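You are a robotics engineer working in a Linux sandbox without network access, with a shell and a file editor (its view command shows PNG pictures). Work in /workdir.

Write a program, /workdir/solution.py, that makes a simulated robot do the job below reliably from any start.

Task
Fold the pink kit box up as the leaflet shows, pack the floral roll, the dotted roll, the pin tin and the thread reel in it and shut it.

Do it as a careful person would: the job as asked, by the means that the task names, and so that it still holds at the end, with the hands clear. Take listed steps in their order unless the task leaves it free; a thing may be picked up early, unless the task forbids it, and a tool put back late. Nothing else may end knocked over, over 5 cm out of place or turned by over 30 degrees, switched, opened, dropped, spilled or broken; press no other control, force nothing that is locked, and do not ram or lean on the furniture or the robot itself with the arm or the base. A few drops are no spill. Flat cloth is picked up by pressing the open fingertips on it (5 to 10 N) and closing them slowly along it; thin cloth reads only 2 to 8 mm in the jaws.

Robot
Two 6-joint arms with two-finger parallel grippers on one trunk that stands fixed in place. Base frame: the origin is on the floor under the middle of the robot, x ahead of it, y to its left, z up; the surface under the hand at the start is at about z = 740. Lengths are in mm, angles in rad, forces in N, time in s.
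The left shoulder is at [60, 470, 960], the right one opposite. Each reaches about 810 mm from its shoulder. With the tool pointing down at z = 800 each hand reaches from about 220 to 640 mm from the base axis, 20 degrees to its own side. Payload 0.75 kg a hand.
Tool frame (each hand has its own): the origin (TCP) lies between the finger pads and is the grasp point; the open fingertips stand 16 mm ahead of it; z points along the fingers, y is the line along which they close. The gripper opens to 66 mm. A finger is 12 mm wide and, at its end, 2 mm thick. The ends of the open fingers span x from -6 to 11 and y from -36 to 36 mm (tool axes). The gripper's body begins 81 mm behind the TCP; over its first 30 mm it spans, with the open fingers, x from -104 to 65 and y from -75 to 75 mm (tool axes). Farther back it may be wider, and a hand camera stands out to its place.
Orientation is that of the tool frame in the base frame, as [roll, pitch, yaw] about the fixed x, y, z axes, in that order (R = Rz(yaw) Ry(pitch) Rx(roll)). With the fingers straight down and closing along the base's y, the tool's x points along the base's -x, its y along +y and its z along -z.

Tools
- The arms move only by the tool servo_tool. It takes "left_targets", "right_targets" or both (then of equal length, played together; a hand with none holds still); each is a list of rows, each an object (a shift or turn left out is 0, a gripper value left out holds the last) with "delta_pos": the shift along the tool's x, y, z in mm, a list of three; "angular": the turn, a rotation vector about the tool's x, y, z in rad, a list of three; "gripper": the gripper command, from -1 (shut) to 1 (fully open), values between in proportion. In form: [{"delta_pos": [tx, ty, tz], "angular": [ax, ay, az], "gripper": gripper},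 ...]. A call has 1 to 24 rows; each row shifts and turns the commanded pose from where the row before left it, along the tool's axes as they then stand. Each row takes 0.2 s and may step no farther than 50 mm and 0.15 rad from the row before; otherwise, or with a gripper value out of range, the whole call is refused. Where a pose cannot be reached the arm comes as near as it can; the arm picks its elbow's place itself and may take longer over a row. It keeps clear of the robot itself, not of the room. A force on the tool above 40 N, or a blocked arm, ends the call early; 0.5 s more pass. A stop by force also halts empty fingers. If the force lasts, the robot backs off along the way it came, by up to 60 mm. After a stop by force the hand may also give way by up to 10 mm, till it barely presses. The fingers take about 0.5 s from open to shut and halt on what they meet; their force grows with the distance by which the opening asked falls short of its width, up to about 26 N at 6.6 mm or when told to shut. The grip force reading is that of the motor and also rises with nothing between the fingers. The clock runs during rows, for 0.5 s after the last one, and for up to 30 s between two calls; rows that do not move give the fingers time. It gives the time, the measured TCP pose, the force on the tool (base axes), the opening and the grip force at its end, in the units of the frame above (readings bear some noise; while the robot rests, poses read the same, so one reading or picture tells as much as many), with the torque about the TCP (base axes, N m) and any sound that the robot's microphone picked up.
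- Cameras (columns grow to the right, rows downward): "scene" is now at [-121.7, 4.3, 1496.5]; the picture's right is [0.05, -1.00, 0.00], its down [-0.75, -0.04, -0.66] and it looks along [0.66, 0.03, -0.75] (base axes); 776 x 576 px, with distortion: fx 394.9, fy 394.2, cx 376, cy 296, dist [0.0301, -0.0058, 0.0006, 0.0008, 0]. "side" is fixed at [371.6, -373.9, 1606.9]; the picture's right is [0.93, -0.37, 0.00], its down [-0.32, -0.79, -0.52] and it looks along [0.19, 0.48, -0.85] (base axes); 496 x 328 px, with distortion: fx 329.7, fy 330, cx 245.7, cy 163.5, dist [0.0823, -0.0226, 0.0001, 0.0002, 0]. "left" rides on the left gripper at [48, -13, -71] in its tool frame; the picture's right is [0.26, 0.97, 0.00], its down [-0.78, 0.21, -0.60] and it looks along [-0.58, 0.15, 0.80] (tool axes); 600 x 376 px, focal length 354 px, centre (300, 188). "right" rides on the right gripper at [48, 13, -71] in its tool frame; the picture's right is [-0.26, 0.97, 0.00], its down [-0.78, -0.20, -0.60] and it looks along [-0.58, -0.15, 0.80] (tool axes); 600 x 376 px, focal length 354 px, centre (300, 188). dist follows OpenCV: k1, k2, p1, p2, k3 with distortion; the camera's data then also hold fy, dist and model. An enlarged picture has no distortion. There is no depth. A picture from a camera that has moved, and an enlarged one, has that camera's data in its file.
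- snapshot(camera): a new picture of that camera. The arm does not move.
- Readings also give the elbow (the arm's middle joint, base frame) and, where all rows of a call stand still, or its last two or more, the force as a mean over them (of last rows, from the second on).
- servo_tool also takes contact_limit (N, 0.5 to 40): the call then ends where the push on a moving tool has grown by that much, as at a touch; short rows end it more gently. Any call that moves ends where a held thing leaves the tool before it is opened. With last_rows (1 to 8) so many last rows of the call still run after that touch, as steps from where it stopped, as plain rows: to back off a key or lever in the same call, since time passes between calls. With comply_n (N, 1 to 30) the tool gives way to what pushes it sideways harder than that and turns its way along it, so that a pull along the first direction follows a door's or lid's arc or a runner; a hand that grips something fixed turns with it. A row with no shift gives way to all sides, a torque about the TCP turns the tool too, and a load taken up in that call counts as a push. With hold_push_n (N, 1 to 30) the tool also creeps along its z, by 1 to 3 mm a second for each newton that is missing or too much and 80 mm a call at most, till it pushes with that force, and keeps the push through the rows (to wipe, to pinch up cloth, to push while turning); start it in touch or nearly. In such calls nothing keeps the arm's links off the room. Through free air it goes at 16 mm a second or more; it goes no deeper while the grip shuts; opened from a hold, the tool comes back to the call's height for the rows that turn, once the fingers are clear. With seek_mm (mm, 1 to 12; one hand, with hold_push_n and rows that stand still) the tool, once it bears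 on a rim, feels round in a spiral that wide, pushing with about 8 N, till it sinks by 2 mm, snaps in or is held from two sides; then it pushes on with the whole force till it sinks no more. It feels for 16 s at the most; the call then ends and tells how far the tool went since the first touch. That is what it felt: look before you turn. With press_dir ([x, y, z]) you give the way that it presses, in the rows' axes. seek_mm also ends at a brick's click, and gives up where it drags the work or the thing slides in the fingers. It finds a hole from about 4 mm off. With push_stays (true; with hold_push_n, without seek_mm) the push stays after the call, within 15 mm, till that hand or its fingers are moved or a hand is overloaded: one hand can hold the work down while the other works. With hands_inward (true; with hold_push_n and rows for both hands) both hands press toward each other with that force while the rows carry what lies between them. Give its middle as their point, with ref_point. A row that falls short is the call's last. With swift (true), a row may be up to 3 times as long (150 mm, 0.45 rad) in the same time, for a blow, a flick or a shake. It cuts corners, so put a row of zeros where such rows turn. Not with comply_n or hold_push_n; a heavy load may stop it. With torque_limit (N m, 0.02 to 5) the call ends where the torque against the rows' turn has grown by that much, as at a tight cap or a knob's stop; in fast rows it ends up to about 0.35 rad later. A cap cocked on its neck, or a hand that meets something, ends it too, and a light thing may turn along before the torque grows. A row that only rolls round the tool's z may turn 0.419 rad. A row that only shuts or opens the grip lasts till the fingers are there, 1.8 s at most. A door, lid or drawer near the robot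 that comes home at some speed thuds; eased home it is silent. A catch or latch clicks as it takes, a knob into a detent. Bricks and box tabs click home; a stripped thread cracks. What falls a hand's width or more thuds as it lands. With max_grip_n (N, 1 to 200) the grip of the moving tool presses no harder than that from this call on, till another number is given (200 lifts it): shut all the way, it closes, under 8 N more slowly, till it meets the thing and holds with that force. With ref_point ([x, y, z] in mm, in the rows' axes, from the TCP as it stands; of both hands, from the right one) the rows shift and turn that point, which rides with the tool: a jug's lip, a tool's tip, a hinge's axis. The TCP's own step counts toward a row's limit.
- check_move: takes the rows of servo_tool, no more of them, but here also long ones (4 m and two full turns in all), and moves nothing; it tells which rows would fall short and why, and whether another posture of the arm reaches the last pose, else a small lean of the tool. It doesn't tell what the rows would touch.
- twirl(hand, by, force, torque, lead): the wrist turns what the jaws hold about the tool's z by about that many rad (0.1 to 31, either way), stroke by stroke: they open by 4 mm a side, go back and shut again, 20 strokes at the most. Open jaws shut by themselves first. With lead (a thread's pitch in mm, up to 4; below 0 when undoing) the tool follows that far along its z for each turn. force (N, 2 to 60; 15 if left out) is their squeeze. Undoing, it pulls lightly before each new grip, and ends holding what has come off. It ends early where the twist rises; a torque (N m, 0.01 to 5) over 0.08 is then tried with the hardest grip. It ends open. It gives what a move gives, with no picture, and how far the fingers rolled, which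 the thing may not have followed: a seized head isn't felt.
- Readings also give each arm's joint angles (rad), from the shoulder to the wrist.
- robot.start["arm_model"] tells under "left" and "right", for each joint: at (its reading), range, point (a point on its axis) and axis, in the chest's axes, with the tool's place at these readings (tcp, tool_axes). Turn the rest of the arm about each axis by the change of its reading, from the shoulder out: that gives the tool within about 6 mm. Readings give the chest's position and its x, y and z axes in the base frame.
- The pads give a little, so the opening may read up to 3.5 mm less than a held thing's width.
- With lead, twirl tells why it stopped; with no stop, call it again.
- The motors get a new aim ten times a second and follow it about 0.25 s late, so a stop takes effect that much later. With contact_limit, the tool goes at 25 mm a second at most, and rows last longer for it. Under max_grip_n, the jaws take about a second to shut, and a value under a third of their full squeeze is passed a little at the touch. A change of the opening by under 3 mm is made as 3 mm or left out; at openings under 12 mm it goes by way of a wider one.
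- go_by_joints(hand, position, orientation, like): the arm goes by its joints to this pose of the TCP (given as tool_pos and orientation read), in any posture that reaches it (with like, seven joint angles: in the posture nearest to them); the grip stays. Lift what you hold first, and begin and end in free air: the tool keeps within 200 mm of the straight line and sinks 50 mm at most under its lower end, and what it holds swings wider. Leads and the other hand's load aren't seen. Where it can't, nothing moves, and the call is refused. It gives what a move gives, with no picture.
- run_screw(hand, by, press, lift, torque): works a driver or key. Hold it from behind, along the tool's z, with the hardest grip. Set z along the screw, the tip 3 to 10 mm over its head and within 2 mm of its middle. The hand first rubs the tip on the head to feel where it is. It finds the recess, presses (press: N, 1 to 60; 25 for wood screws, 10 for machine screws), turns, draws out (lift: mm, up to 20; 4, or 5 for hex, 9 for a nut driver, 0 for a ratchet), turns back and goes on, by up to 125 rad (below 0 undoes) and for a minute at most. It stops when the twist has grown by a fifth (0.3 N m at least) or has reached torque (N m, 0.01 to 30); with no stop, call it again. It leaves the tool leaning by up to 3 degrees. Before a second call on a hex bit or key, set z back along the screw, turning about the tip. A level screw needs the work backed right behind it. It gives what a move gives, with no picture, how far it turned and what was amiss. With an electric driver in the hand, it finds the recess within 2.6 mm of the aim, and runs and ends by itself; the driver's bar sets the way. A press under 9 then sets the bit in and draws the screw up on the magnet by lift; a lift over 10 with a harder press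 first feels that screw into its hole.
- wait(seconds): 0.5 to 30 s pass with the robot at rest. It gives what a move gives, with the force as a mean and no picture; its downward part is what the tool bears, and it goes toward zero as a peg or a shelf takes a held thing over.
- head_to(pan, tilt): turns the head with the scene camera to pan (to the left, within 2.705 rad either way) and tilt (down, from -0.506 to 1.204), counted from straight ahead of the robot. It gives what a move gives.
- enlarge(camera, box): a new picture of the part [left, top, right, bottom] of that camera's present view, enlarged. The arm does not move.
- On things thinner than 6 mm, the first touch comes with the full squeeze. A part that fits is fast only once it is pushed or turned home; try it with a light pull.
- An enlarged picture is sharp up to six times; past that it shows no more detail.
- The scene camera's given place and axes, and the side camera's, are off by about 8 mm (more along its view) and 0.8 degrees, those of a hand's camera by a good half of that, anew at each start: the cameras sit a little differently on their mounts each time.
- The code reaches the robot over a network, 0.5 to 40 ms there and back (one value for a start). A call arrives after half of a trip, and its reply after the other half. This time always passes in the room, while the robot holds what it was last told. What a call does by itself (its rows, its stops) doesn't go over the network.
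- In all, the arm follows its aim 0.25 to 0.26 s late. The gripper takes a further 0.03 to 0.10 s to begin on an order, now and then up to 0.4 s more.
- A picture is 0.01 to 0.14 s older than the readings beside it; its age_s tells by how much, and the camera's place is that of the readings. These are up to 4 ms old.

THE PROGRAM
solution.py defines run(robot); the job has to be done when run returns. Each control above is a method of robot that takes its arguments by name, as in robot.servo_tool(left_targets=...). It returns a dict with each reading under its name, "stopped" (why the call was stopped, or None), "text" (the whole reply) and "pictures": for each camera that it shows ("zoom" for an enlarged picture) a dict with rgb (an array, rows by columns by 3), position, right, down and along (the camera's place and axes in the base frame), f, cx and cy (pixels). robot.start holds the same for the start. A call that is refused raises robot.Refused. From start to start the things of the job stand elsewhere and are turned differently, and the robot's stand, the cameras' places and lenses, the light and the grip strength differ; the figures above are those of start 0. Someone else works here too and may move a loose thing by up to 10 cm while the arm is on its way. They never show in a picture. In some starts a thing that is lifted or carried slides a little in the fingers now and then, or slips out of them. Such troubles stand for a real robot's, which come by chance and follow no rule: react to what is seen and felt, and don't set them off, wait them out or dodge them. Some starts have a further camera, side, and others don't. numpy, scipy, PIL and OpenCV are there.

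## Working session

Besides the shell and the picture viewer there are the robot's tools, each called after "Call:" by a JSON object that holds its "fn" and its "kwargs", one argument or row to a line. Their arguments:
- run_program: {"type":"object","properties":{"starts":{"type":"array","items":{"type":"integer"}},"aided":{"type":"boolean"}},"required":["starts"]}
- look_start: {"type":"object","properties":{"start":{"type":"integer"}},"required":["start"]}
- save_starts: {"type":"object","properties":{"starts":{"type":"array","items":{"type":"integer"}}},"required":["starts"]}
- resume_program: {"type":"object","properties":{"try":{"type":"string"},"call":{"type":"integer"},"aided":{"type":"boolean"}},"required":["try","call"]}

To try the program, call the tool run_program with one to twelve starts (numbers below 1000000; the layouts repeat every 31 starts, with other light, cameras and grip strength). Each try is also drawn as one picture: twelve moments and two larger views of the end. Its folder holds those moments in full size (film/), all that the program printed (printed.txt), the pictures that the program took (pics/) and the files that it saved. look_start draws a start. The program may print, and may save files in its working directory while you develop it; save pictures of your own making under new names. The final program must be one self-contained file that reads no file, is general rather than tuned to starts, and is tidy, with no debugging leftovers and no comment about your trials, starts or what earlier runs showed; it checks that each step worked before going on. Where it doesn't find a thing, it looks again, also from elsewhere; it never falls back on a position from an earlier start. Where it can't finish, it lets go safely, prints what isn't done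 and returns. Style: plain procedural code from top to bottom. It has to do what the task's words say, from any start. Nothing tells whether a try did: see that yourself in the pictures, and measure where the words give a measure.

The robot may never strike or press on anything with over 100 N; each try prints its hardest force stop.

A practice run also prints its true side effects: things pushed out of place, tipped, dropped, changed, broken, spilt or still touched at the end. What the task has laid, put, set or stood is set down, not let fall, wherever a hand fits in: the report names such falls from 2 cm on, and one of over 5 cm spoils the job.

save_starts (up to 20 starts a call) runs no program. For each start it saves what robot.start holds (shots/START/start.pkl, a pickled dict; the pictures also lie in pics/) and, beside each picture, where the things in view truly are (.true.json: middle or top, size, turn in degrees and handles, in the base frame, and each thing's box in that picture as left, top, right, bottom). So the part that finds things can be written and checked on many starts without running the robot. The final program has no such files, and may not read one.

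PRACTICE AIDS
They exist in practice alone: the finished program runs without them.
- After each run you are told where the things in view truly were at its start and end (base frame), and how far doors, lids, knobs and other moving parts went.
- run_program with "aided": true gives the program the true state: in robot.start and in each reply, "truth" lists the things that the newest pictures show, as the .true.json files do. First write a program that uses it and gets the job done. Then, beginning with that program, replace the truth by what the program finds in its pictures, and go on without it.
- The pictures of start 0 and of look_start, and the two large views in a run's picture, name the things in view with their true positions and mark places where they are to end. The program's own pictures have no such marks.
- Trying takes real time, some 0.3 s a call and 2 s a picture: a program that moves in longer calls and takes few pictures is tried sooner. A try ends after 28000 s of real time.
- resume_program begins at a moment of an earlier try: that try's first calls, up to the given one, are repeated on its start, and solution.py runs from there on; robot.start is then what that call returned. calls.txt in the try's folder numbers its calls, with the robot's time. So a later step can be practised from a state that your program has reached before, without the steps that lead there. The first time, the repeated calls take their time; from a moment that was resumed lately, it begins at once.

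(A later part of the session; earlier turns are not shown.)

```bash
cd /workdir/dev; cat k_core.py
```

```text
import cv2
import numpy as np
from types import SimpleNamespace
from scipy import ndimage as ndi
from scipy.optimize import least_squares
from scipy.spatial.transform import Rotation as Rot

rad, deg = np.radians, np.degrees
S = SimpleNamespace()


class Unfinished(Exception):
    """A step of the job could not be done."""


class Stopped(Exception):
    """The robot ended a motion early."""


# ---------------------------------------------------------------- geometry

UP = np.array([0., 0., 1.])


def rotv(w):
    return cv2.Rodrigues(np.asarray(w, float))[0]


def logv(R):
    return Rot.from_matrix(R).as_rotvec()


def ry(a):
    c, s = np.cos(a), np.sin(a)
    return np.array([[c, 0, s], [0, 1, 0], [-s, 0, c]])


def rz(a):
    c, s = np.cos(a), np.sin(a)
    return np.array([[c, -s, 0], [s, c, 0], [0, 0, 1]])


def wrap(a):
    return (a + np.pi) % (2 * np.pi) - np.pi


def unit(v):
    return np.asarray(v, float) / np.linalg.norm(v)


def down(yaw, tilt=0., toward=0.):
    """Fingers down, closing along the azimuth yaw + 90, then tipped toward an azimuth (degrees)."""
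    a = rad(toward)
    return rotv(rad(tilt) * np.array([np.sin(a), -np.cos(a), 0])) @ rz(rad(yaw)) @ np.diag([-1., 1, -1])


# ---------------------------------------------------------------- arm model

HANDS = ('left', 'right')
SIGN = {'left': 1, 'right': -1}
UPPER, FORE, HAND, CRANK = 305.94, 300.0, 199.8, 0.1974
LIMITS = np.array([[-3.05, 3.05], [-1.81, 1.22], [0.035, 3.10], [-3.05, 3.05], [-1.83, 2.19], [-3.05, 3.05]])
GAIN = np.array([85, 250, 220, 45, 70, 20.])        # joint stiffness, N m / rad
TIP_X, TIP_Z = 2.5, 16.                             # middle of a fingertip in the tool frame
NO_FORCE = np.zeros(6)
HULL = np.array([[15, 76, -74], [-15, 76, -74], [15, -76, -74], [-15, -76, -74], [0, 76, -99], [0, -76, -99], [62, 0, -82],
                 [-105, 21, -115], [-105, -21, -115], [-80, 0, -96], [30, 0, -200], [-30, 0, -200], [0, 30, -200], [0, -30, -200]])


def shoulder(h):
    return np.array([60., 470. * SIGN[h], 960.])


def chain(h, q):
    """Tool position and rotation, Jacobian, elbow and wrist for the joint angles q."""
    A = rz(q[0])
    F = A @ ry(q[1] + q[2])
    G = F @ rz(q[3])
    R = G @ ry(q[4]) @ rz(q[5])
    s = shoulder(h)
    e = s + UPPER * (A @ ry(q[1] + CRANK))[:, 2]
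    w = e + FORE * F[:, 2]
    p = w + HAND * R[:, 2]
    axes = np.array([UP, A[:, 1], A[:, 1], F[:, 2], G[:, 1], R[:, 2]])
    return p, R, np.c_[np.cross(axes, p - np.array([s, s, e, w, w, w])), axes].T, e, w


def fk(h, q):
    F = rz(q[0]) @ ry(q[1] + q[2])
    R = F @ rz(q[3]) @ ry(q[4]) @ rz(q[5])
    return shoulder(h) + UPPER * (rz(q[0]) @ ry(q[1] + CRANK))[:, 2] + FORE * F[:, 2] + HAND * R[:, 2], R


def ik(h, p, R, seed=None):
    """Joint angles for a pose: nearest to the seed, or with the wrist unwound."""
    d = p - HAND * R[:, 2] - shoulder(h)
    azimuth = np.arctan2(d[1], d[0])
    bend = np.arccos(np.clip((d @ d - UPPER ** 2 - FORE ** 2) / (2 * UPPER * FORE), -1, 0.995))
    lift = np.arctan2(np.hypot(d[0], d[1]), d[2]) - np.arctan2(FORE * np.sin(bend), UPPER + FORE * np.cos(bend))
    M = (rz(azimuth) @ ry(lift + bend)).T @ R
    w = np.array([np.arctan2(M[1, 2], M[0, 2]), np.arccos(np.clip(M[2, 2], -1, 1)), np.arctan2(M[2, 1], -M[2, 0])])
    if seed is not None:
        both = [seed[3:] + wrap(x - seed[3:]) for x in (w, w * [1, -1, 1] + [np.pi, 0, np.pi])]
        w = min(both, key=lambda x: np.abs(x - seed[3:]).sum())
    return np.r_[azimuth, lift - CRANK, bend + CRANK, w]


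def strain(h, poses):
    """How awkward a run of poses is for an arm; over 10 where it cannot follow."""
    q, worst = None, 0.
    for p, R in (w[:2] for w in poses):
        q = ik(h, p, R, q)
        reach = np.linalg.norm(p - HAND * R[:, 2] - shoulder(h))
        beyond = max(np.max(LIMITS[:, 0] + .08 - q), np.max(q - LIMITS[:, 1] + .08), (reach - 597) / 100, .12 - q[4])
        hull = p + HULL @ R.T
        beyond = max(beyond, np.max(np.minimum(175 - hull[:, 0], 875 - hull[:, 2])) / 100)
        worst = max(worst, 10 + beyond if beyond > 0 else abs(q[5]))
    return worst


def joints(h, r=None):
    r = r or S.r
    s = -SIGN[h]
    q = np.array(r[h + '_joint angles'])[[0, 1, 3, 4, 5, 6]] * [s, 1, 1, s, 1, s]
    p, _, J, _, _ = chain(h, q)
    return q + np.linalg.pinv(J[:3]) @ (r[h + '_tool_pos'] - p)


def pose(h):
    """Where the tool is."""
    return fk(h, joints(h) + S.offset[h])


def aimed(h):
    """Where the tool was last meant to be."""
    return fk(h, S.aim[h] + S.offset[h])


def opening(h):
    return S.r[h + '_opening']


def lead(h, q, way, wrench):
    """How far the command must run ahead of soft joints, for friction, sag and a wanted wrench."""
    p, R, J, e, w = chain(h, q)
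    s = shoulder(h)
    pivots, sag = np.array([s, s, e, w, w, w]), np.zeros(6)
    for last, mass, at in ((1, .8, s + (e - s) * .65), (3, .9, (e + w) / 2), (5, .75, p + R @ [-15, 0, -115])):
        sag[:last + 1] += np.sum(J[3:].T * np.cross(at - pivots, [0, 0, -9.81e-3 * mass]), 1)[:last + 1]
    torque = J.T @ wrench / 1000
    friction = way * ([5, 4, 7.5, 2.5, 1.8, 4.3] + abs(sag) * [0, 1.15, .2, 0, 0, 0])
    return (friction - sag * [0, 2.6, 3.4, 10, 12, 0] + [0, 0, 0, 0, 2, 0]) / 1000 + torque / GAIN


# ---------------------------------------------------------------- motion

def call(name, **arguments):
    reply = getattr(S.robot, name)(**arguments)
    S.calls += 1
    if 'left_tool_pos' in reply:
        S.r = reply
    return reply


def take_over(h):
    """Start planning from where the arm is, as its command stands there after a stop."""
    S.cmd[h], S.aim[h] = joints(h), joints(h)
    S.way[h], S.wrench[h], S.trim[h] = np.zeros(6), NO_FORCE, np.zeros(3)


def align_command(h):
    """Make the arm's own commanded pose the one that is kept track of here."""
    take_over(h)
    S.cmd[h] = S.aim[h] + lead(h, S.aim[h], S.way[h], NO_FORCE)
    p, R = fk(h, S.cmd[h])
    call('go_by_joints', hand=h, position=p.tolist(), orientation=Rot.from_matrix(R).as_euler('xyz').tolist(),
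         like=list(S.r[h + '_joint angles']))


def step(p, R, wrench=NO_FORCE, width=None):
    """One row of a path: a tool pose, the wrench that the tool is to exert there, and the jaws' opening."""
    return np.asarray(p, float), R, wrench, width


def command(h, row):
    p, R, wrench, _ = row
    q = ik(h, p, R, S.aim[h] + S.offset[h]) - S.offset[h]
    change = q - S.aim[h]
    if wrench.any():
        load = np.clip(chain(h, q)[2].T @ wrench / 2000, -1, 1)
        S.way[h] = np.clip(load + change / .002, np.maximum(load, 0) - 1, np.minimum(load, 0) + 1)
    else:
        S.way[h] = np.clip(S.way[h] + change / 4e-4, -1, 1)
    S.aim[h], S.wrench[h] = q, wrench
    q = ik(h, p + S.trim[h], R, q + S.offset[h]) - S.offset[h]
    return q + lead(h, q, S.way[h], wrench)


def play(paths, still=0, **options):
    """Run a path for one hand or both, a row for each step."""
    rows = {h: [] for h in paths}
    for i in range(max(map(len, paths.values())) + still):
        wanted = {h: path[min(i, len(path) - 1)] for h, path in paths.items()}
        ends = {h: (fk(h, S.cmd[h]), command(h, wanted[h])) for h in paths}
        moves = {}
        for h, ((p0, R0), q) in ends.items():
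            p1, R1 = fk(h, q)
            moves[h], S.cmd[h] = (R0.T @ (p1 - p0), logv(R0.T @ R1)), q
        parts = int(max(max(np.linalg.norm(d) / 49, np.linalg.norm(w) / .147) for d, w in moves.values())) + 1
        for h, (d, w) in moves.items():
            for k in range(parts):
                rows[h].append({'delta_pos': (rotv(-w * k / parts) @ d / parts).tolist(), 'angular': (w / parts).tolist()})
            if wanted[h][3] is not None:
                rows[h][-parts]['gripper'] = float(np.clip(wanted[h][3] / 33 - 1, -1, 1))
    for i in range(0, max(map(len, rows.values())), 24):
        if call('servo_tool', **{h + '_targets': rows[h][i:i + 24] for h in rows}, **options)['stopped']:
            debug('STOP', S.r['stopped'])
            for h in rows:
                take_over(h)
            raise Stopped(S.r['stopped'])
    for h in rows:
        (p, R), (p1, R1) = pose(h), aimed(h)
        if np.linalg.norm(p1 - p) > 40 or np.linalg.norm(logv(R.T @ R1)) > .25:
            debug('ASTRAY', h, p, p1, S.aim[h], joints(h), S.r['text'][:300])
            take_over(h)
            raise Stopped('the arm did not follow')


def line(a, b, pace=35., wrench=NO_FORCE, width=None):
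    w = logv(a[1].T @ b[1])
    n = int(max(np.linalg.norm(b[0] - a[0]) / pace, np.linalg.norm(w) / .12)) + 1
    return [step(a[0] + (b[0] - a[0]) * t, a[1] @ rotv(w * t), wrench, width) for t in np.arange(1, n + 1) / n]


def go(h, p, R=None, pace=35., still=0, width=None, wrench=NO_FORCE, **options):
    here = aimed(h)
    return play({h: line(here, (np.asarray(p, float), here[1] if R is None else R), pace, wrench, width)}, still, **options)


def jaws(h, width, still=2, **options):
    return play({h: [step(*aimed(h), S.wrench[h], width)]}, still, **options)


def route(h, p, R, height, width=None):
    """A path up to a free height, across with the wrist unwinding, and down to the pose."""
    here = aimed(h)
    a, b = np.r_[here[0][:2], max(height, here[0][2])], np.r_[p[:2], max(height, p[2])]
    qa, qb = ik(h, a, here[1], S.aim[h] + S.offset[h]), ik(h, b, R)
    n = int(max(np.linalg.norm(b - a) / 42, np.linalg.norm((qb - qa)[3:]) / .135)) + 1
    across = [step(a + (b - a) * t, fk(h, qa + (qb - qa) * t)[1], width=width) for t in np.arange(1, n + 1) / n]
    return line(here, (a, here[1])) + across + line((b, R), (p, R), 30)


def travel(h, p, R, height=850., width=None, still=0):
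    S.trim[h] = np.zeros(3)
    return play({h: route(h, np.asarray(p, float), R, height, width)}, still)


def trim(h):
    """Take up what the tool lacks of its aim in free air."""
    S.trim[h] = S.trim[h] + np.clip(aimed(h)[0] - pose(h)[0], -6, 6)


def push(R, tip, force):
    """The wrench about the tool's origin of a force exerted at a point of the tool."""
    return np.r_[force, np.cross(R @ tip, force)]


def begin(robot):
    S.robot, S.r, S.calls = robot, robot.start, 0
    S.offset = {h: np.zeros(6) for h in HANDS}
    S.mount = {h: np.zeros(6) for h in HANDS}
    S.cmd, S.aim, S.way, S.wrench, S.trim = {}, {}, {}, {}, {}
    for h in HANDS:
        align_command(h)
```

```bash
cd /workdir/dev; cat k_fold.py k_move.py k_dbg.py x_dbg2.py e24.py build.py
```

```text
# ---------------------------------------------------------------- folding with one hand

PRESS = 21.         # N with which the inner fingertip holds the card down
STROKE = 44.        # degrees that the hand tips in one stroke


def heading(az):
    return np.array([np.cos(rad(az)), np.sin(rad(az)), 0])


def inner_tip(side, w, t):
    return np.array([TIP_X, -side * (w / 2 + (2.5 if t > 0 else 0)), TIP_Z])


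def stance(side, foot, az, t, w, press=0., pull=0., width=None):
    """The hand stands on its inner fingertip at foot. The other finger is w further out along the azimuth az and raised by tipping t."""
    R, tip = down(az - 90 * side, t, az), inner_tip(side, w, t)
    return step(foot - heading(az) * (2.5 if t > 0 else 0) - R @ tip, R, push(R, tip, -press * UP - pull * heading(az)), width)


def footing(h, side, az, t):
    """Where the inner fingertip stands."""
    p, R = pose(h)
    return p + R @ inner_tip(side, opening(h), t) + heading(az) * (2.5 if t > 0 else 0)


def easier_side(h, foot, stances):
    """Which finger should be the inner one, for a list of (az, t, w)."""
    cost, side = min((strain(h, [stance(s, foot, *x) for x in stances]), s) for s in (1, -1))
    debug('   strain %.1f' % cost)
    return side


def stand_on(h, side, foot, az, t, w, press):
    """Bring the inner fingertip down on the card and load it; returns where it stands."""
    travel(h, *stance(side, foot + 62 * UP, az, t, w)[:2], height=835, width=w)
    go(h, *stance(side, foot + 5 * UP, az, t, w)[:2], pace=16, still=1)
    trim(h)
    play({h: [stance(side, foot + 2 * UP, az, t, w), stance(side, foot, az, t, w, 6), stance(side, foot, az, t, w, 11)]}, 1)
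    foot = np.r_[foot[:2], footing(h, side, az, t)[2]]
    S.trim[h][2] = 0
    return foot


def back_off(h):
    """After a stop: let go, rise, and find the arm's command again."""
    for _ in range(3):
        try:
            jaws(h, min(66, opening(h) + 25))
            go(h, aimed(h)[0] + 75 * UP, pace=15)
            break
        except Stopped:
            pass
    align_command(h)


def edge_from_foot(length, d, a, t):
    """A panel's outer edge at the angle a, from the inner fingertip: along the jaws, and up the fingers."""
    a, t = rad(a), rad(t)
    x, z = length * np.cos(a) + 1.5 * np.sin(a) + d, length * np.sin(a) - 1.5 * np.cos(a) - 1.5
    return x * np.cos(t) + z * np.sin(t), z * np.cos(t) - x * np.sin(t)


def ramp(a, b, pace):
    return np.linspace(a, b, int(abs(b - a) / pace) + 2)[1:]


def stroke(h, hinge, az, length, a, hold=0):
    """Fold a panel further up from the angle a, with one hand.

    One fingertip holds the card down inside the crease. The other finger bites on the panel's edge and lifts it as
    the hand tips. A panel that is steep enough is then pushed on by the jaws till it lies against that finger."""
    flat, steep = a < 3, a > 36
    d = min(22, 58.5 - length * np.cos(rad(a)), 14 if a < 20 else 22)
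    w = edge_from_foot(length, d, a, -3)[0]
    wide = min(65.5, w + 6)
    level = -deg(np.arcsin((3.3 if a < 6 else 2) / (wide + 2.5)))
    foot = hinge - heading(az) * d
    side = easier_side(h, foot, [(az, t, wide) for t in (0, level, 15, 30, STROKE)])
    foot = stand_on(h, side, foot, az, level, wide, PRESS)
    pull = 5 if a < 12 else 3
    at = lambda t, w, width=None, pull=pull, press=PRESS: stance(side, foot, az, t, w, press, pull, width)
    play({h: [at(level, wide, pull=0), at(level, wide), at(level, w, w - 5)]}, 4, max_grip_n=7)
    show(h, 'bite a=%.0f w=%.1f' % (a, w), side, foot, az)
    d += np.clip(opening(h) - w, -4, 3)
    angles, depth = np.arange(0, 135, .5), edge_from_foot(length, d, a, level)[1]
    tilts = ramp(level + 2, STROKE, 3.5)
    held = [angles[np.argmin(abs(edge_from_foot(length, d, angles, t)[1] - depth) + 99 * (angles > t + 75))] for t in tilts]
    spans = [edge_from_foot(length, d, x, t)[0] for x, t in zip(held, tilts)]
    if a < 12:
        w = opening(h)
        play({h: [at(level + 1, w), at(level + 2, w, w - 8)]}, 2, max_grip_n=14)
        show(h, 'squeeze', side, foot, az)
        play({h: [at(t, x) for t, x in zip(tilts[:5], spans)]})
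        show(h, 'lift', side, foot, az)
        if S.r[h + '_gripper_force'] > 3:
            play({h: [at(t, x, x - 10) for t, x in zip(tilts[5:], spans[5:])]}, 1, max_grip_n=11)
    else:
        path = [at(t, x, max(12, x - 7)) for t, x in zip(tilts, spans)]
        if steep:
            path += [at(STROKE, x, max(12, x - 7)) for x in ramp(spans[-1], edge_from_foot(length, d, STROKE + 84, STROKE)[0], 3)]
        play({h: path}, 1, max_grip_n=10)
    show(h, '*stroke a=%.0f w=%.1f' % (held[-1], spans[-1]), side, foot, az)
    if hold and S.r[h + '_gripper_force'] > 3:
        call('wait', seconds=hold)
    t = deg(np.arcsin(aimed(h)[1][:, 2] @ heading(az)))
    foot = np.r_[footing(h, side, az, t)[:2], foot[2]]
    S.trim[h] = np.zeros(3)
    path = [at(t, x, x, 0) for x in ramp(opening(h), 65.5, 6)] + [at(t, 65.5, None, 0, 8), at(t, 65.5, None, 0, 0)]
    play({h: path + [stance(side, foot + z * UP - heading(az) * x, az, t, 65.5) for x, z in ((0, 4), (4, 10), (10, 25), (14, 45), (14, 65))]})


def carry_box(h, sign, goal):
    """Take a raised side by its faces and slide the box to the goal (x, y, yaw)."""
    a = S.ang['right side' if sign > 0 else 'left side']
    lean = max(0, 84 - a)
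    start, n = S.box.copy(), int(max(np.linalg.norm(goal[:2] - S.box[:2]) / 22, abs(goal[2] - S.box[2]) / .075)) + 2
    def grip(box, v, side, r=24, lift=0, width=None):
        az = deg(box[2]) + (0 if sign > 0 else 180)
        tip = np.r_[box[:2], 741.5 + lift + r * np.cos(rad(lean))] + rz(box[2]) @ [sign * (101.5 + r * np.sin(rad(lean))), v, 0]
        R = down(az - 90 * side, -lean, az)
        return step(tip - R @ [TIP_X, 0, TIP_Z], R, width=width)
    boxes = [start + (goal - start) * t for t in np.arange(n + 1) / n]
    cost, v, side = min((strain(h, [grip(b, v, s) for b in boxes]) + abs(v) / 100, v, s) for v in (0, 25, 50, -25, -50) for s in (1, -1))
    debug('carry', cost, v, side)
    travel(h, *grip(start, v, side, 62)[:2], width=40)
    go(h, *grip(start, v, side)[:2], pace=14, still=1)
    trim(h)
    jaws(h, 0, 4, max_grip_n=200)
    debug('  w', opening(h))
    play({h: [grip(b, v, side) for b in boxes]}, 2)
    play({h: [grip(goal, v, side, width=45)] * 3 + [grip(goal, v, side, r) for r in (35, 55, 80)]})


def grasp_pose(place, yaw, lean, height):
    """The hand across a thing whose long axis has the azimuth yaw; the fingers lean along that axis."""
    R = down(yaw, lean, yaw)
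    return np.r_[place[:2], 740 + height] - R @ [TIP_X, 0, TIP_Z], R


def shift(h, place, yaw, to, to_yaw, lean=0, height=11, rise=0):
    p, R = grasp_pose(place, yaw, lean, height)
    travel(h, p - 55 * R[:, 2], R, width=62)
    go(h, p, pace=18, still=1); trim(h)
    jaws(h, 0, 6, max_grip_n=12); w = opening(h)
    p, R = grasp_pose(to, to_yaw, lean, height + rise)
    travel(h, p + 12 * UP, R, height=830, still=1); trim(h)
    go(h, p, pace=5, still=1); debug('shift', w, opening(h))
    jaws(h, w + 9, 3)
    go(h, p + 60 * UP, pace=15)
import pickle
np.set_printoptions(precision=1,suppress=True,linewidth=180)
def debug(*a): print(*a)
def checkpoint(name):
    d={k:v for k,v in vars(S).items() if k not in('robot','r')}
    pickle.dump(d,open(f'ck_{name}.pkl','wb')); print('checkpoint',name,'call',S.calls)
def restore(robot):
    import base64,zlib
    vars(S).update(pickle.loads(zlib.decompress(base64.b64decode(BLOB)))); S.robot=robot; S.r=robot.start
def tdict(r): return {t['name'].replace('pink kit box ',''):t for t in r.get('truth') or []}
def truth(r):
    T=tdict(r); b=T.get('pink kit box')
    return (f"box {b['centre']} {b['yaw']} t{b['tilt']} " if b else '')+' '.join(f"{k.replace('left ','L').replace('right ','R')}={t['now']:.0f}" for k,t in T.items() if abs(t.get('now',0))>0.9)
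def show(h, tag, side, foot, az):
    p, R = pose(h); out = heading(az); t = deg(np.arcsin(R[:, 2] @ out)); I = footing(h, side, az, t) - foot; f = -np.array(S.r[h + '_force'])
    print('   %s | t%.1f w%.1f g%.0f l%.0f z%.0f I(%.1f %.1f)' % (tag, t, opening(h), S.r[h + '_gripper_force'], -f @ out, -f[2], I @ out, I[2]), truth(zoom(foot + 20 * UP, 70)).split(' t')[-1][2:] if tag[0] == '*' and getattr(S,'peek',0) else '')
def look(at=(0,0,20),half=130):
    r=zoom(W(*at),half); T=tdict(r)
    if 'pink kit box' not in T: r=zoom(W(0,0,20),130); S.ang.update({k:t['now'] for k,t in T.items() if 'now' in t})
    S.box=true_box(r)+S.dbox; S.ang.update({k:t['now'] for k,t in tdict(r).items() if 'now' in t})
def state(): return 'box %.0f %.0f %.1f '%(*(S.box-S.dbox)[:2],deg(S.box[2]))+' '.join(f"{k.replace('left ','L').replace('right ','R')}={a:.0f}" for k,a in S.ang.items() if abs(a)>.9)
def drag(h,at,goal):
    b=S.box.copy(); p=W(*at,3); n=int(max(np.linalg.norm(goal[:2]-b[:2])/15,abs(goal[2]-b[2])/.08))+1
    R=down(deg(b[2])); tip=np.array([TIP_X,0,TIP_Z]); travel(h,p-R@tip+5*UP,R,width=66); trim(h)
    path=[step(p-R@tip,R,push(R,tip,-F*UP)) for F in (0,5,10)]
    for t in np.arange(1,n+1)/n:
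        x=b+(goal-b)*t; R=down(deg(x[2])); P=np.r_[x[:2],740]+rz(x[2])@[*at,3]; path.append(step(P-R@tip,R,push(R,tip,-10*UP+4.5*unit(np.r_[(goal-b)[:2],0]))))
    play({h:path},2); play({h:[step(P-R@tip,R),step(P-R@tip+10*UP,R),step(P-R@tip+50*UP,R)]}); S.box=goal.copy()
def fold(name,H,n,L,goal,tol=2.5,d=11,tries=6):
    h='left'
    for k in range(tries):
        a=S.ang.get(name,0)
        if a>goal-tol: return
        print(name,'from',a)
        try: ratchet(h,W(*H,3),deg(S.box[2]+np.arctan2(n[1],n[0])),L,a,goal,S.spring,d)
        except Stopped: back_off(h)
        look((H[0]*.6,H[1]*.7,20),140); print('  ->',state())
        if a>60 and S.ang[name]>60: S.spring+=goal-S.ang[name]
def fold(name,H,n,L,goal,tries=9,h='left'):
    for k in range(tries):
        a=S.ang.get(name,0)
        if a>goal: return
        print(name,'from',a)
        try: stroke(h,W(*H,3),deg(S.box[2]+np.arctan2(n[1],n[0])),L,a,hold=10 if a>36 else 5)
        except Stopped: back_off(h)
        look((H[0]*.6,H[1]*.7,20),140); print('  ->',state())
def run(robot):
    restore(robot); h='left'; S.peek=1; d=S.dbox[:2]
    shift('right',np.array([382,-68])+d,74,np.array([560,-200]),90)
    shift('right',np.array([299,-107])+d,90,np.array([330,-260]),90,height=15)
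    travel('right',[330,-330,900],down(0))
    fold('left side',(-101.5,0),(-1,0),45.7,70)
    carry_box(h,-1,np.array([402,65,0.])); look(); print(state())
    fold('right side',(101.5,50),(1,0),45.7,70)
    travel(h,[330,330,900],down(0)); look(); print(state()); checkpoint('sides')
import sys,base64,zlib,pickle
files=[a for a in sys.argv[1:] if a.endswith('.py')]; ck=[a for a in sys.argv[1:] if a.endswith('.pkl')]
src=''.join(open(f).read() for f in files)
if ck: src+='BLOB=%r\n'%base64.b64encode(zlib.compress(open(ck[0],'rb').read()))
open('/workdir/solution.py','w').write(src)
```

```bash
cd /workdir/dev; cat x_old.py; echo ------; cat vis1.py; echo ------; cat e22.py; echo -----; cat e14.py; echo ----; cat a8.py a9.py
```

```text
TOP=743.
def reading(h,r): return np.array(r[h+'_tool_pos'],float),Rot.from_euler('xyz',r[h+'_orientation']).as_matrix()
def cam_true(h,r,c,off,mount):
    p,R=reading(h,r); q=joints(h,r); p1,R1=fk(h,q+off)
    return p1+R1@(R.T@(c['position']-p)+mount[:3]),R1@rotv(mount[3:])@R.T@orth(camR(c))
def in_box(p,R,box):
    B=rz(box[2]); return B.T@(p-[box[0],box[1],TOP]),B.T@R
def view_fit(c,p,R):
    o=coarse(c,p,R)
    if o is None or o[2]<0.8: return None
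    f=fine(c,o[0],o[1])
    if f is None: return None
    p,R,sg,(idx,q,n),r=f
    def res(x): return np.sum((proj(c,p+x[:3],rotv(x[3:])@R,SP[idx])-q)*n,1)
    r=res(np.zeros(6)); J=np.stack([(res(np.eye(6)[i]*e)-r)/e for i,e in enumerate([.01]*3+[1e-5]*3)],1)
    w=1/(1+(r/.7)**2); C=np.linalg.inv(J.T@(J*w[:,None])+np.eye(6)*1e-6)+np.diag([.3**2]*3+[.001**2]*3)
    return p,R,np.linalg.cholesky(np.linalg.inv(C)).T
def solve_cal():
    def unpack(x): return {'left':(x[0:6],x[6:12]),'right':(x[12:18],x[18:24])},x[24:27]
    sig=np.r_[([.02]*6+[4]*3+[.008]*3)*2,50,50,.2]; x0=np.r_[np.zeros(24),S.box]
    def res(y):
        x=x0+y*sig; a,box=unpack(x); out=[y]
        for h,r,c,(p,R,L) in S.views:
            p1,R1=in_box(*cam_true(h,r,c,*a[h]),box); out.append(L@np.r_[p1-p,logv(R1@R.T)])
        return np.concatenate(out)
    s=least_squares(res,np.zeros(27),loss='soft_l1',f_scale=2); a,S.box=unpack(x0+s.x*sig)
    for h in HANDS: S.offset[h],S.mount[h]=a[h]
    return np.linalg.norm(s.fun[27:].reshape(-1,6),axis=1)
def calibrate(h,n=7):
    rng=np.random.default_rng(3); s=SIGN[h]
    for yaw in np.linspace(-110,70,n)*s:
        for k in range(2000):
            R=down(yaw+rng.uniform(-15,15),rng.uniform(0,40),rng.uniform(0,360))
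            tgt=np.r_[S.box[:2],TOP]+rz(S.box[2])@[rng.uniform(-60,60),rng.uniform(-80,150),0]
            al=R@np.array([-0.45,0.15*s,0.88]); p=tgt-al*rng.uniform(200,280+k/10)-R@np.array([48,-13*s,-71])
            if p[2]>830 and 300<p[0]<540 and p[1]*s>-120 and al[2]<-.6 and strain(h,[(p,R)])<10 and (p-130*R[:,2])[0]>290: break
        else: continue
        travel(h,p,R,still=3); r=S.r; c=call('snapshot',camera=h)['pictures'][h]
        f=view_fit(c,*in_box(*cam_true(h,r,c,S.offset[h],S.mount[h]),S.box))
        if f: S.views.append((h,{k:v for k,v in r.items() if k!='pictures'},{k:v for k,v in c.items() if k!='rgb'},f))
def W(u,v,z=0): return np.r_[S.box[:2],740.]+rz(S.box[2])@[u,v,z]
def B(X): return rz(S.box[2]).T@(X-np.r_[S.box[:2],740.])
def D(u,v,z=0): return rz(S.box[2])@[u,v,z]
def zoom(X,half=60):
    c=S.scene; Y=(X-c['position'])@camR(c); u=Y[0]/Y[2]*c['f']+c['cx']; v=Y[1]/Y[2]*c['f']+c['cy']; a=half/Y[2]*c['f']
    return call('enlarge',camera='scene',box=[int(max(0,u-a*1.35)),int(max(0,v-a)),int(u+a*1.35),int(v+a)])
PIV={'left side':(-101.5,0),'right side':(101.5,0),'front wall':(0,-76.5),'back wall':(0,76.5)}
def true_box(r):
    T=tdict(r); b=T['pink kit box']; c=np.array(b['centre'][:2]); A=[(0,0)]; P=[c]
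    for k,v in PIV.items():
        if k in T: A.append(v); P.append(T[k]['pivot'][:2])
    if abs(T.get('back wall',{}).get('now',9))<1 and 'lid' in T: A.append((0,121.4)); P.append(T['lid']['pivot'][:2])
    A=np.array(A,float); P=np.array(P,float)
    s=least_squares(lambda x:np.r_[(A@rz(x[2])[:2,:2].T+x[:2]-P).ravel(),(x[2]-rad(b['yaw']))*57],np.r_[c,rad(b['yaw'])])
    return s.x
def relook(tag='',half=200,at=(0,50,20)):
    r=zoom(W(*at),half); S.box=true_box(r)+S.dbox; print(tag,truth(r))
    S.ang.update({k:t['now'] for k,t in tdict(r).items() if 'now' in t}); return r
------
HALF=[(0,301.5),(81,301.5),(92,266),(98.7,266),(98.7,258.5),(135,245),(135,169),(120,144.5),(105,131),(98.7,130),(98.7,122.5),(102.3,122.5),(102.3,75),(105.7,75),(105.7,126),(135.7,126),(145.6,106.5),(145.6,74.6),(147.2,74.6),(147.2,-74.6),(145.6,-74.6),(145.6,-112.5),(135.7,-132.5),(105.7,-132.5),(105.7,-75),(103,-75),(103,-123),(99.5,-123),(97,-172.3),(75,-172.3),(73,-175),(40,-175),(38,-172.3),(0,-172.3)]
OUT=np.array(HALF[1:-1]+[(-u,v) for u,v in HALF[1:-1][::-1]],float)
SLOTS=[np.array([(s*38,-67.5),(s*75,-67.5),(s*75,-72),(s*38,-72)],float)[::-s] for s in (1,-1)]
def sdf():
    S=2; im=np.zeros((800*S,600*S),'uint8')
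    f=lambda P:np.round((P+[300,330])*S*16).astype('i4')
    cv2.fillPoly(im,[f(OUT)],1,shift=4)
    for s in SLOTS: cv2.fillPoly(im,[f(s)],0,shift=4)
    return (ndi.distance_transform_edt(1-im)-ndi.distance_transform_edt(im))/S
SDF=sdf()
def sd(P): return ndi.map_coordinates(SDF,[(P[:,1]+330)*2,(P[:,0]+300)*2],order=1,mode='nearest')
def classes(rgb):
    f=cv2.GaussianBlur(rgb.astype('f4'),(0,0),1.0)+1
    rg=np.log(f[...,0]/f[...,1]); bg=np.log(f[...,2]/f[...,1]); br=f[...,1]
    pink=(rg>0.28)&(bg>-0.35)&(f[...,0]>70)
    table=(rg<0.14)&(br>55)
    return pink,table
def camR(c): return np.stack([c['right'],c['down'],c['along']],1)
def orth(R):
    u,_,v=np.linalg.svd(R); return u@v
def rays(c,px): return np.c_[(px[:,0]-c['cx'])/c['f'],(px[:,1]-c['cy'])/c.get('fy',c['f']),np.ones(len(px))]
def coarse(c,p,R):
    # p,R camera pose in box frame (z=0 top face)
    pink,table=classes(c['rgb'])
    n,lab,st,_=cv2.connectedComponentsWithStats(pink.astype('uint8'))
    pink=np.isin(lab,[i for i in range(1,n) if st[i,4]>max(5000,0.3*st[1:,4].max())])
    edge=pink&~ndi.binary_erosion(pink,border_value=1)&ndi.binary_dilation(table,iterations=4)
    y,x=np.nonzero(edge); px=np.c_[x,y][::2]+0.0
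    if len(px)<60: return None
    d=rays(c,px)
    def res(x):
        Rr=Rot.from_rotvec(x[3:]).as_matrix()@R; pp=p+x[:3]
        D=d@Rr.T; P=pp[:2]-D[:,:2]*(pp[2]/D[:,2:]); return sd(P)
    x=np.zeros(6); W=np.diag(1/np.array([12,12,12,.06,.06,.06])**2)
    for sc in [20]*4+[10]*4+[5]*4+[2]*6:
        r=res(x); J=np.stack([(res(x+np.eye(6)[i]*e)-res(x-np.eye(6)[i]*e))/(2*e) for i,e in enumerate([.5]*3+[.002]*3)],1)
        w=1/(1+(r/sc)**2)/sc**2*0.1
        x-=np.linalg.solve(J.T@(J*w[:,None])+W,J.T@(w*r)+W@x)
    return p+x[:3],Rot.from_rotvec(x[3:]).as_matrix()@R,np.mean(abs(res(x))<2)
def samples(step=3):
    P=[];N=[];I=[];k=0
    for poly in [OUT]+SLOTS:
        for a,b in zip(poly,np.roll(poly,-1,0)):
            L=np.linalg.norm(b-a); t=(b-a)/L; k+=1
            if L<6: continue
            for s in np.linspace(2,L-2,max(1,int(L/step))):
                P.append(a+t*s);N.append([-t[1],t[0]]);I.append(k-1)
    P=np.array(P);N=np.array(N)
    N*=np.sign(sd(P+N)-sd(P-N))[:,None]
    return np.c_[P,0*P[:,0]],np.c_[N,0*P[:,0]],np.array(I)
SP,SN,SI=samples()
def proj(c,p,R,X):
    Y=(X-p)@R; return np.c_[Y[:,0]/Y[:,2]*c['f']+c['cx'],Y[:,1]/Y[:,2]*c.get('fy',c['f'])+c['cy']]
def measure(c,p,R,rng=4):
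    f=c['rgb'].astype('f4'); red=cv2.GaussianBlur(f[...,0]-f[...,1],(0,0),0.8); g=cv2.GaussianBlur(f[...,1],(0,0),0.8)
    pink,table=classes(c['rgb']); dark=ndi.binary_opening(~pink&~table&(g<55),iterations=3); dark=ndi.binary_dilation(dark,iterations=4)
    u=proj(c,p,R,SP); T=np.c_[-SN[:,1],SN[:,0],0*SN[:,0]]; t=proj(c,p,R,SP+T)-u; n=np.c_[-t[:,1],t[:,0]]; n/=np.linalg.norm(n,axis=1)[:,None]
    n*=np.sign(np.sum(n*(proj(c,p,R,SP+SN)-u),1))[:,None]
    H,W=g.shape; ok=(u[:,0]>6)&(u[:,0]<W-7)&(u[:,1]>6)&(u[:,1]<H-7)&((SP-p)@R[:,2]>20)
    idx=np.nonzero(ok)[0]; idx=idx[~dark[u[idx,1].astype(int),u[idx,0].astype(int)]]
    s=np.arange(-rng-1,rng+1.1,.5); Q=u[idx,None]+n[idx,None]*s[None,:,None]
    v=ndi.map_coordinates(red,[Q[...,1],Q[...,0]],order=1,mode='nearest'); dv=v[:,:-2]-v[:,2:]
    k=np.clip(np.argmax(dv,1),1,dv.shape[1]-2); a=np.arange(len(k)); m=dv[a,k]
    off=s[k+1]+0.5*np.clip(0.5*(dv[a,k-1]-dv[a,k+1])/(dv[a,k-1]-2*m+dv[a,k+1]-1e-6),-1,1)
    good=(m>4)&(abs(off)<rng-.6)
    idx=idx[good]; return idx,u[idx]+n[idx]*off[good,None],n[idx]
def fine(c,p,R):
    for it in range(3):
        idx,q,n=measure(c,p,R,5 if it==0 else 3)
        if len(idx)<20: return None
        for k in range(3):
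            def res(x): return np.sum((proj(c,p+x[:3],Rot.from_rotvec(x[3:]).as_matrix()@R,SP[idx])-q)*n,1)
            r=res(np.zeros(6)); J=np.stack([(res(np.eye(6)[i]*e)-r)/e for i,e in enumerate([.01]*3+[1e-5]*3)],1)
            w=1/(1+(r/.7)**2); Hs=J.T@(J*w[:,None])+np.diag([1e-2]*3+[300]*3)
            x=-np.linalg.solve(Hs,J.T@(w*r)); p=p+x[:3]; R=Rot.from_rotvec(x[3:]).as_matrix()@R
    return p,R,np.sqrt(np.diag(np.linalg.inv(Hs))),(idx,q,n),r
def draw(c,p,R):
    im=c['rgb'][...,::-1].copy()
    for u in proj(c,p,R,SP[(SP-p)@R[:,2]>20]):
        if abs(u).max()<3000: cv2.circle(im,tuple(np.round(u*16).astype(int)),12,(0,255,0),-1,shift=4)
    return im
------
def run(robot):
    restore(robot); S.ang={}
    for h in HANDS: align_command(h)
    look(); print(state())
    h='right'; p=W(0,-135,3); az=deg(np.arctan2(*(p-shoulder(h))[1::-1])); R=down(az,30,az); tip=np.array([TIP_X,0,TIP_Z]); p=p+2.5*UP
    travel(h,p-R@tip+6*UP,R,height=900,width=0); trim(h); play({h:[step(p-R@tip,R,push(R,tip,-F*UP)) for F in (0,8,15,20)]},1); print(S.r['right_force'])
    h='left'; az=deg(S.box[2])+180; out=heading(az); H=W(-101.5,10,1.5)
    sd=easier_side(h,H,[(az,-30,0),(az,0,0)]); print(sd,[strain(h,[stance(s,H,az,t,0)]) for s in (1,-1) for t in (-30,0)])
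    def P(a,r=32,off=4,F=0):
        t=np.interp(a,[80,120],[-12,0]); R=down(az-90*sd,t,az); n=out*np.sin(rad(a))-UP*np.cos(rad(a)); off=np.interp(a,[120,180],[off,off-2.5])
        return step(H+r*(out*np.cos(rad(a))+UP*np.sin(rad(a)))+off*n-R@tip,R,push(R,tip,-F*n))
    for top,hold in ((105,0),(120,0),(120,15),(120,0),(135,0),(150,0),(165,0),(178,0),(180,10)):
        a=S.ang['left side']; a0=min(a-15,80)
        s=P(a0,44,14); travel(h,s[0]+0*UP,s[1],height=830,width=0); trim(h)
        play({h:[P(x,np.interp(x,[a0,90],[46,36]),F=4 if top<180 or x<179 else 12) for x in np.linspace(a0,top,14)]},2)
        if hold: call('wait',seconds=hold)
        f=np.array(S.r['left_force']); look(); held=S.ang['left side']
        play({h:[P(x,34) for x in np.linspace(top,top*.45,10)]}); go(h,aimed(h)[0]+out*15+50*UP)
        look(); a1=S.ang['left side']
        if hold: call('wait',seconds=10); look()
        print(top,hold,'held',held,'rest',a1,'later',S.ang['left side'],'F',f@out,f[2],state()); H=W(-101.5,10,1.5)
-----
def run(robot):
    begin(robot); S.views=[]; S.ang={}
    S.scene={k:v for k,v in robot.start['pictures']['scene'].items() if k!='rgb'}
    S.box=true_box(robot.start); b0=S.box.copy()
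    travel('right',[330,-330,950],down(0)); calibrate('left',9); travel('left',[330,450,950],down(0)); calibrate('right',8)
    print(solve_cal(),S.box[:2],deg(S.box[2])); S.dbox=S.box-b0
    np.set_printoptions(precision=2)
    for h in HANDS: print(deg(S.offset[h]),S.mount[h][:3],deg(S.mount[h][3:]))
    travel('right',[330,-330,950],down(0)); checkpoint('cal')
----
exec(open('k_core.py').read()); exec(open('k_dbg.py').read()); exec(open('vis1.py').read()); exec(open('x_old.py').read())
import glob,sys
np.set_printoptions(precision=2)
NOM={h:(np.array([48,-13*s,-71.]),orth(np.array([[.256*s,-.7758,-.5767],[.9667,.2055*s,.1527*s],[0,-.5966,.8025]]))) for h,s in SIGN.items()}
def pts(w=66):
    xa,xc,t,s1,s2,s3,s4=7.3,-2.35,2.55,.25,.29,.26,.05; out=[]; k=np.linspace(2,20,6)[:,None]
    for s in (1,-1):
        y=s*w/2
        out+= [np.array([xa,y+s*t,16])+k*[s1,s*s2,-1], np.array([xc,y,16])+np.linspace(.15,.85,5)[:,None]*[xa-xc,0,0], np.array([xc,y,16])+k*[-s3,s*s4,-1]]
    return np.vstack(out)
def field(g):
    g=cv2.GaussianBlur(g.astype('f4'),(0,0),.8); bg=np.percentile(g[:200,150:450],50); fg=np.median(np.r_[g[300:,:60].ravel(),g[300:,540:].ravel()])
    m=g<fg+.5*(bg-fg); m=np.pad(m,((0,1),(1,1)),constant_values=True)
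    lab,n=ndi.label(m); m=ndi.binary_fill_holes(lab==lab[-1,5])[:-1,1:-1]
    return ndi.distance_transform_edt(~m)-ndi.distance_transform_edt(m)+np.where(m,.5,-.5)
def grav(h,q):
    p,R,J,e,w=chain(h,q); s=shoulder(h); pv=np.array([s,s,e,w,w,w]); g=np.zeros(6)
    for last,mass,at in ((1,.8,s+(e-s)*.65),(3,.9,(e+w)/2),(5,.75,p+R@[-15,0,-115])): g[:last+1]+=np.sum(J[3:].T*np.cross(at-pv,[0,0,-9.81e-3*mass]),1)[:last+1]
    return g
def test(run,ck):
    d=pickle.load(open(f'../runs/{run}/{ck}','rb')); views=d['views']; tb=d['box']-d['dbox']
    F={h:field(np.max([cv2.imread(f).max(2) for f in sorted(glob.glob(f'../runs/{run}/pics/*_{h}.png'))],0)) for h in HANDS}; P=pts()
    for h in HANDS:
      V=[(joints(h,r),grav(h,joints(h,r)),c,f) for hh,r,c,f in views if hh==h]; c=V[0][2]
      for name,sg,sb,fing,sbox in (('plain',1e-7,1e-7,0,50),('fing',1e-7,1e-7,1,50),('fing+sag',1,1e-7,1,50),('fing+play',1e-7,1,1,50),('both',1,1,1,50),('both truebox',1,1,1,.3)):
        sig=np.r_[[.03]*6,[4]*3,[.006]*3,sbox,sbox,sbox/250,sg*np.array([1e-5,.003,.005,.01,.01,.02]),sb*np.array([1e-5,1e-5,1e-5,.005,.005,.005])]
        def res(y):
            x=y*sig; box=tb+x[12:15]; out=[y]; pc,Rc=NOM[h][0]+x[6:9],rotv(x[9:12])@NOM[h][1]
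            u=proj(c,pc,Rc,P); out.append(fing*ndi.map_coordinates(F[h],[u[:,1],u[:,0]],order=1,mode='nearest')/1.5)
            for q,g,_,(p,R,L) in V:
                p1,R1=fk(h,q+x[:6]+x[15:21]*g+x[21:27]*np.tanh(g/.03)); p1,R1=in_box(p1+R1@pc,R1@Rc,box); out.append(L@np.r_[p1-p,logv(R1@R.T)])
            return np.concatenate(out)
        s=least_squares(res,np.zeros(27),loss='soft_l1',f_scale=2); x=s.x*sig
        print(h[0],name,'cost %.0f'%s.cost,'off',deg(x[:6]),'mount',x[6:9],deg(x[9:12]),'box',x[12:15]*[1,1,57],*(['sag',deg(x[16:21])] if sg==1 else []),*(['play',deg(x[24:])] if sb==1 else []))
if __name__=='__main__': test('019_start23','ck_cal.pkl')
from a8 import *
run='019_start23'; d=pickle.load(open(f'../runs/{run}/ck_cal.pkl','rb')); tb=d['box']-d['dbox']; P=pts()
F={h:field(np.max([cv2.imread(f).max(2) for f in sorted(glob.glob(f'../runs/{run}/pics/*_{h}.png'))],0)) for h in HANDS}
sig=np.r_[([.03]*6+[4]*3+[.006]*3)*2,50,50,.2]; V=[(h,joints(h,r),f) for h,r,c,f in d['views']]; c=d['views'][0][2]
def res(y):
    x=y*sig; out=[y]
    for h,a in zip(HANDS,(x[:12],x[12:24])):
        pc,Rc=NOM[h][0]+a[6:9],rotv(a[9:])@NOM[h][1]; u=proj(c,pc,Rc,P); out.append(ndi.map_coordinates(F[h],[u[:,1],u[:,0]],order=1,mode='nearest')/1.5)
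        for hh,q,(p,R,L) in V:
            if hh==h: p1,R1=fk(h,q+a[:6]); p1,R1=in_box(p1+R1@pc,R1@Rc,tb+x[24:]); out.append(L@np.r_[p1-p,logv(R1@R.T)])
    return np.concatenate(out)
s=least_squares(res,np.zeros(27),loss='soft_l1',f_scale=2); x=s.x*sig; print(s.cost,x[24:])
d['offset']={'left':x[:6],'right':x[12:18]}; d['mount']={'left':x[6:12],'right':x[18:24]}; d['box']=tb+x[24:]; d['dbox']=x[24:]; d['views']=[]
pickle.dump(d,open('ck23.pkl','wb'))
```

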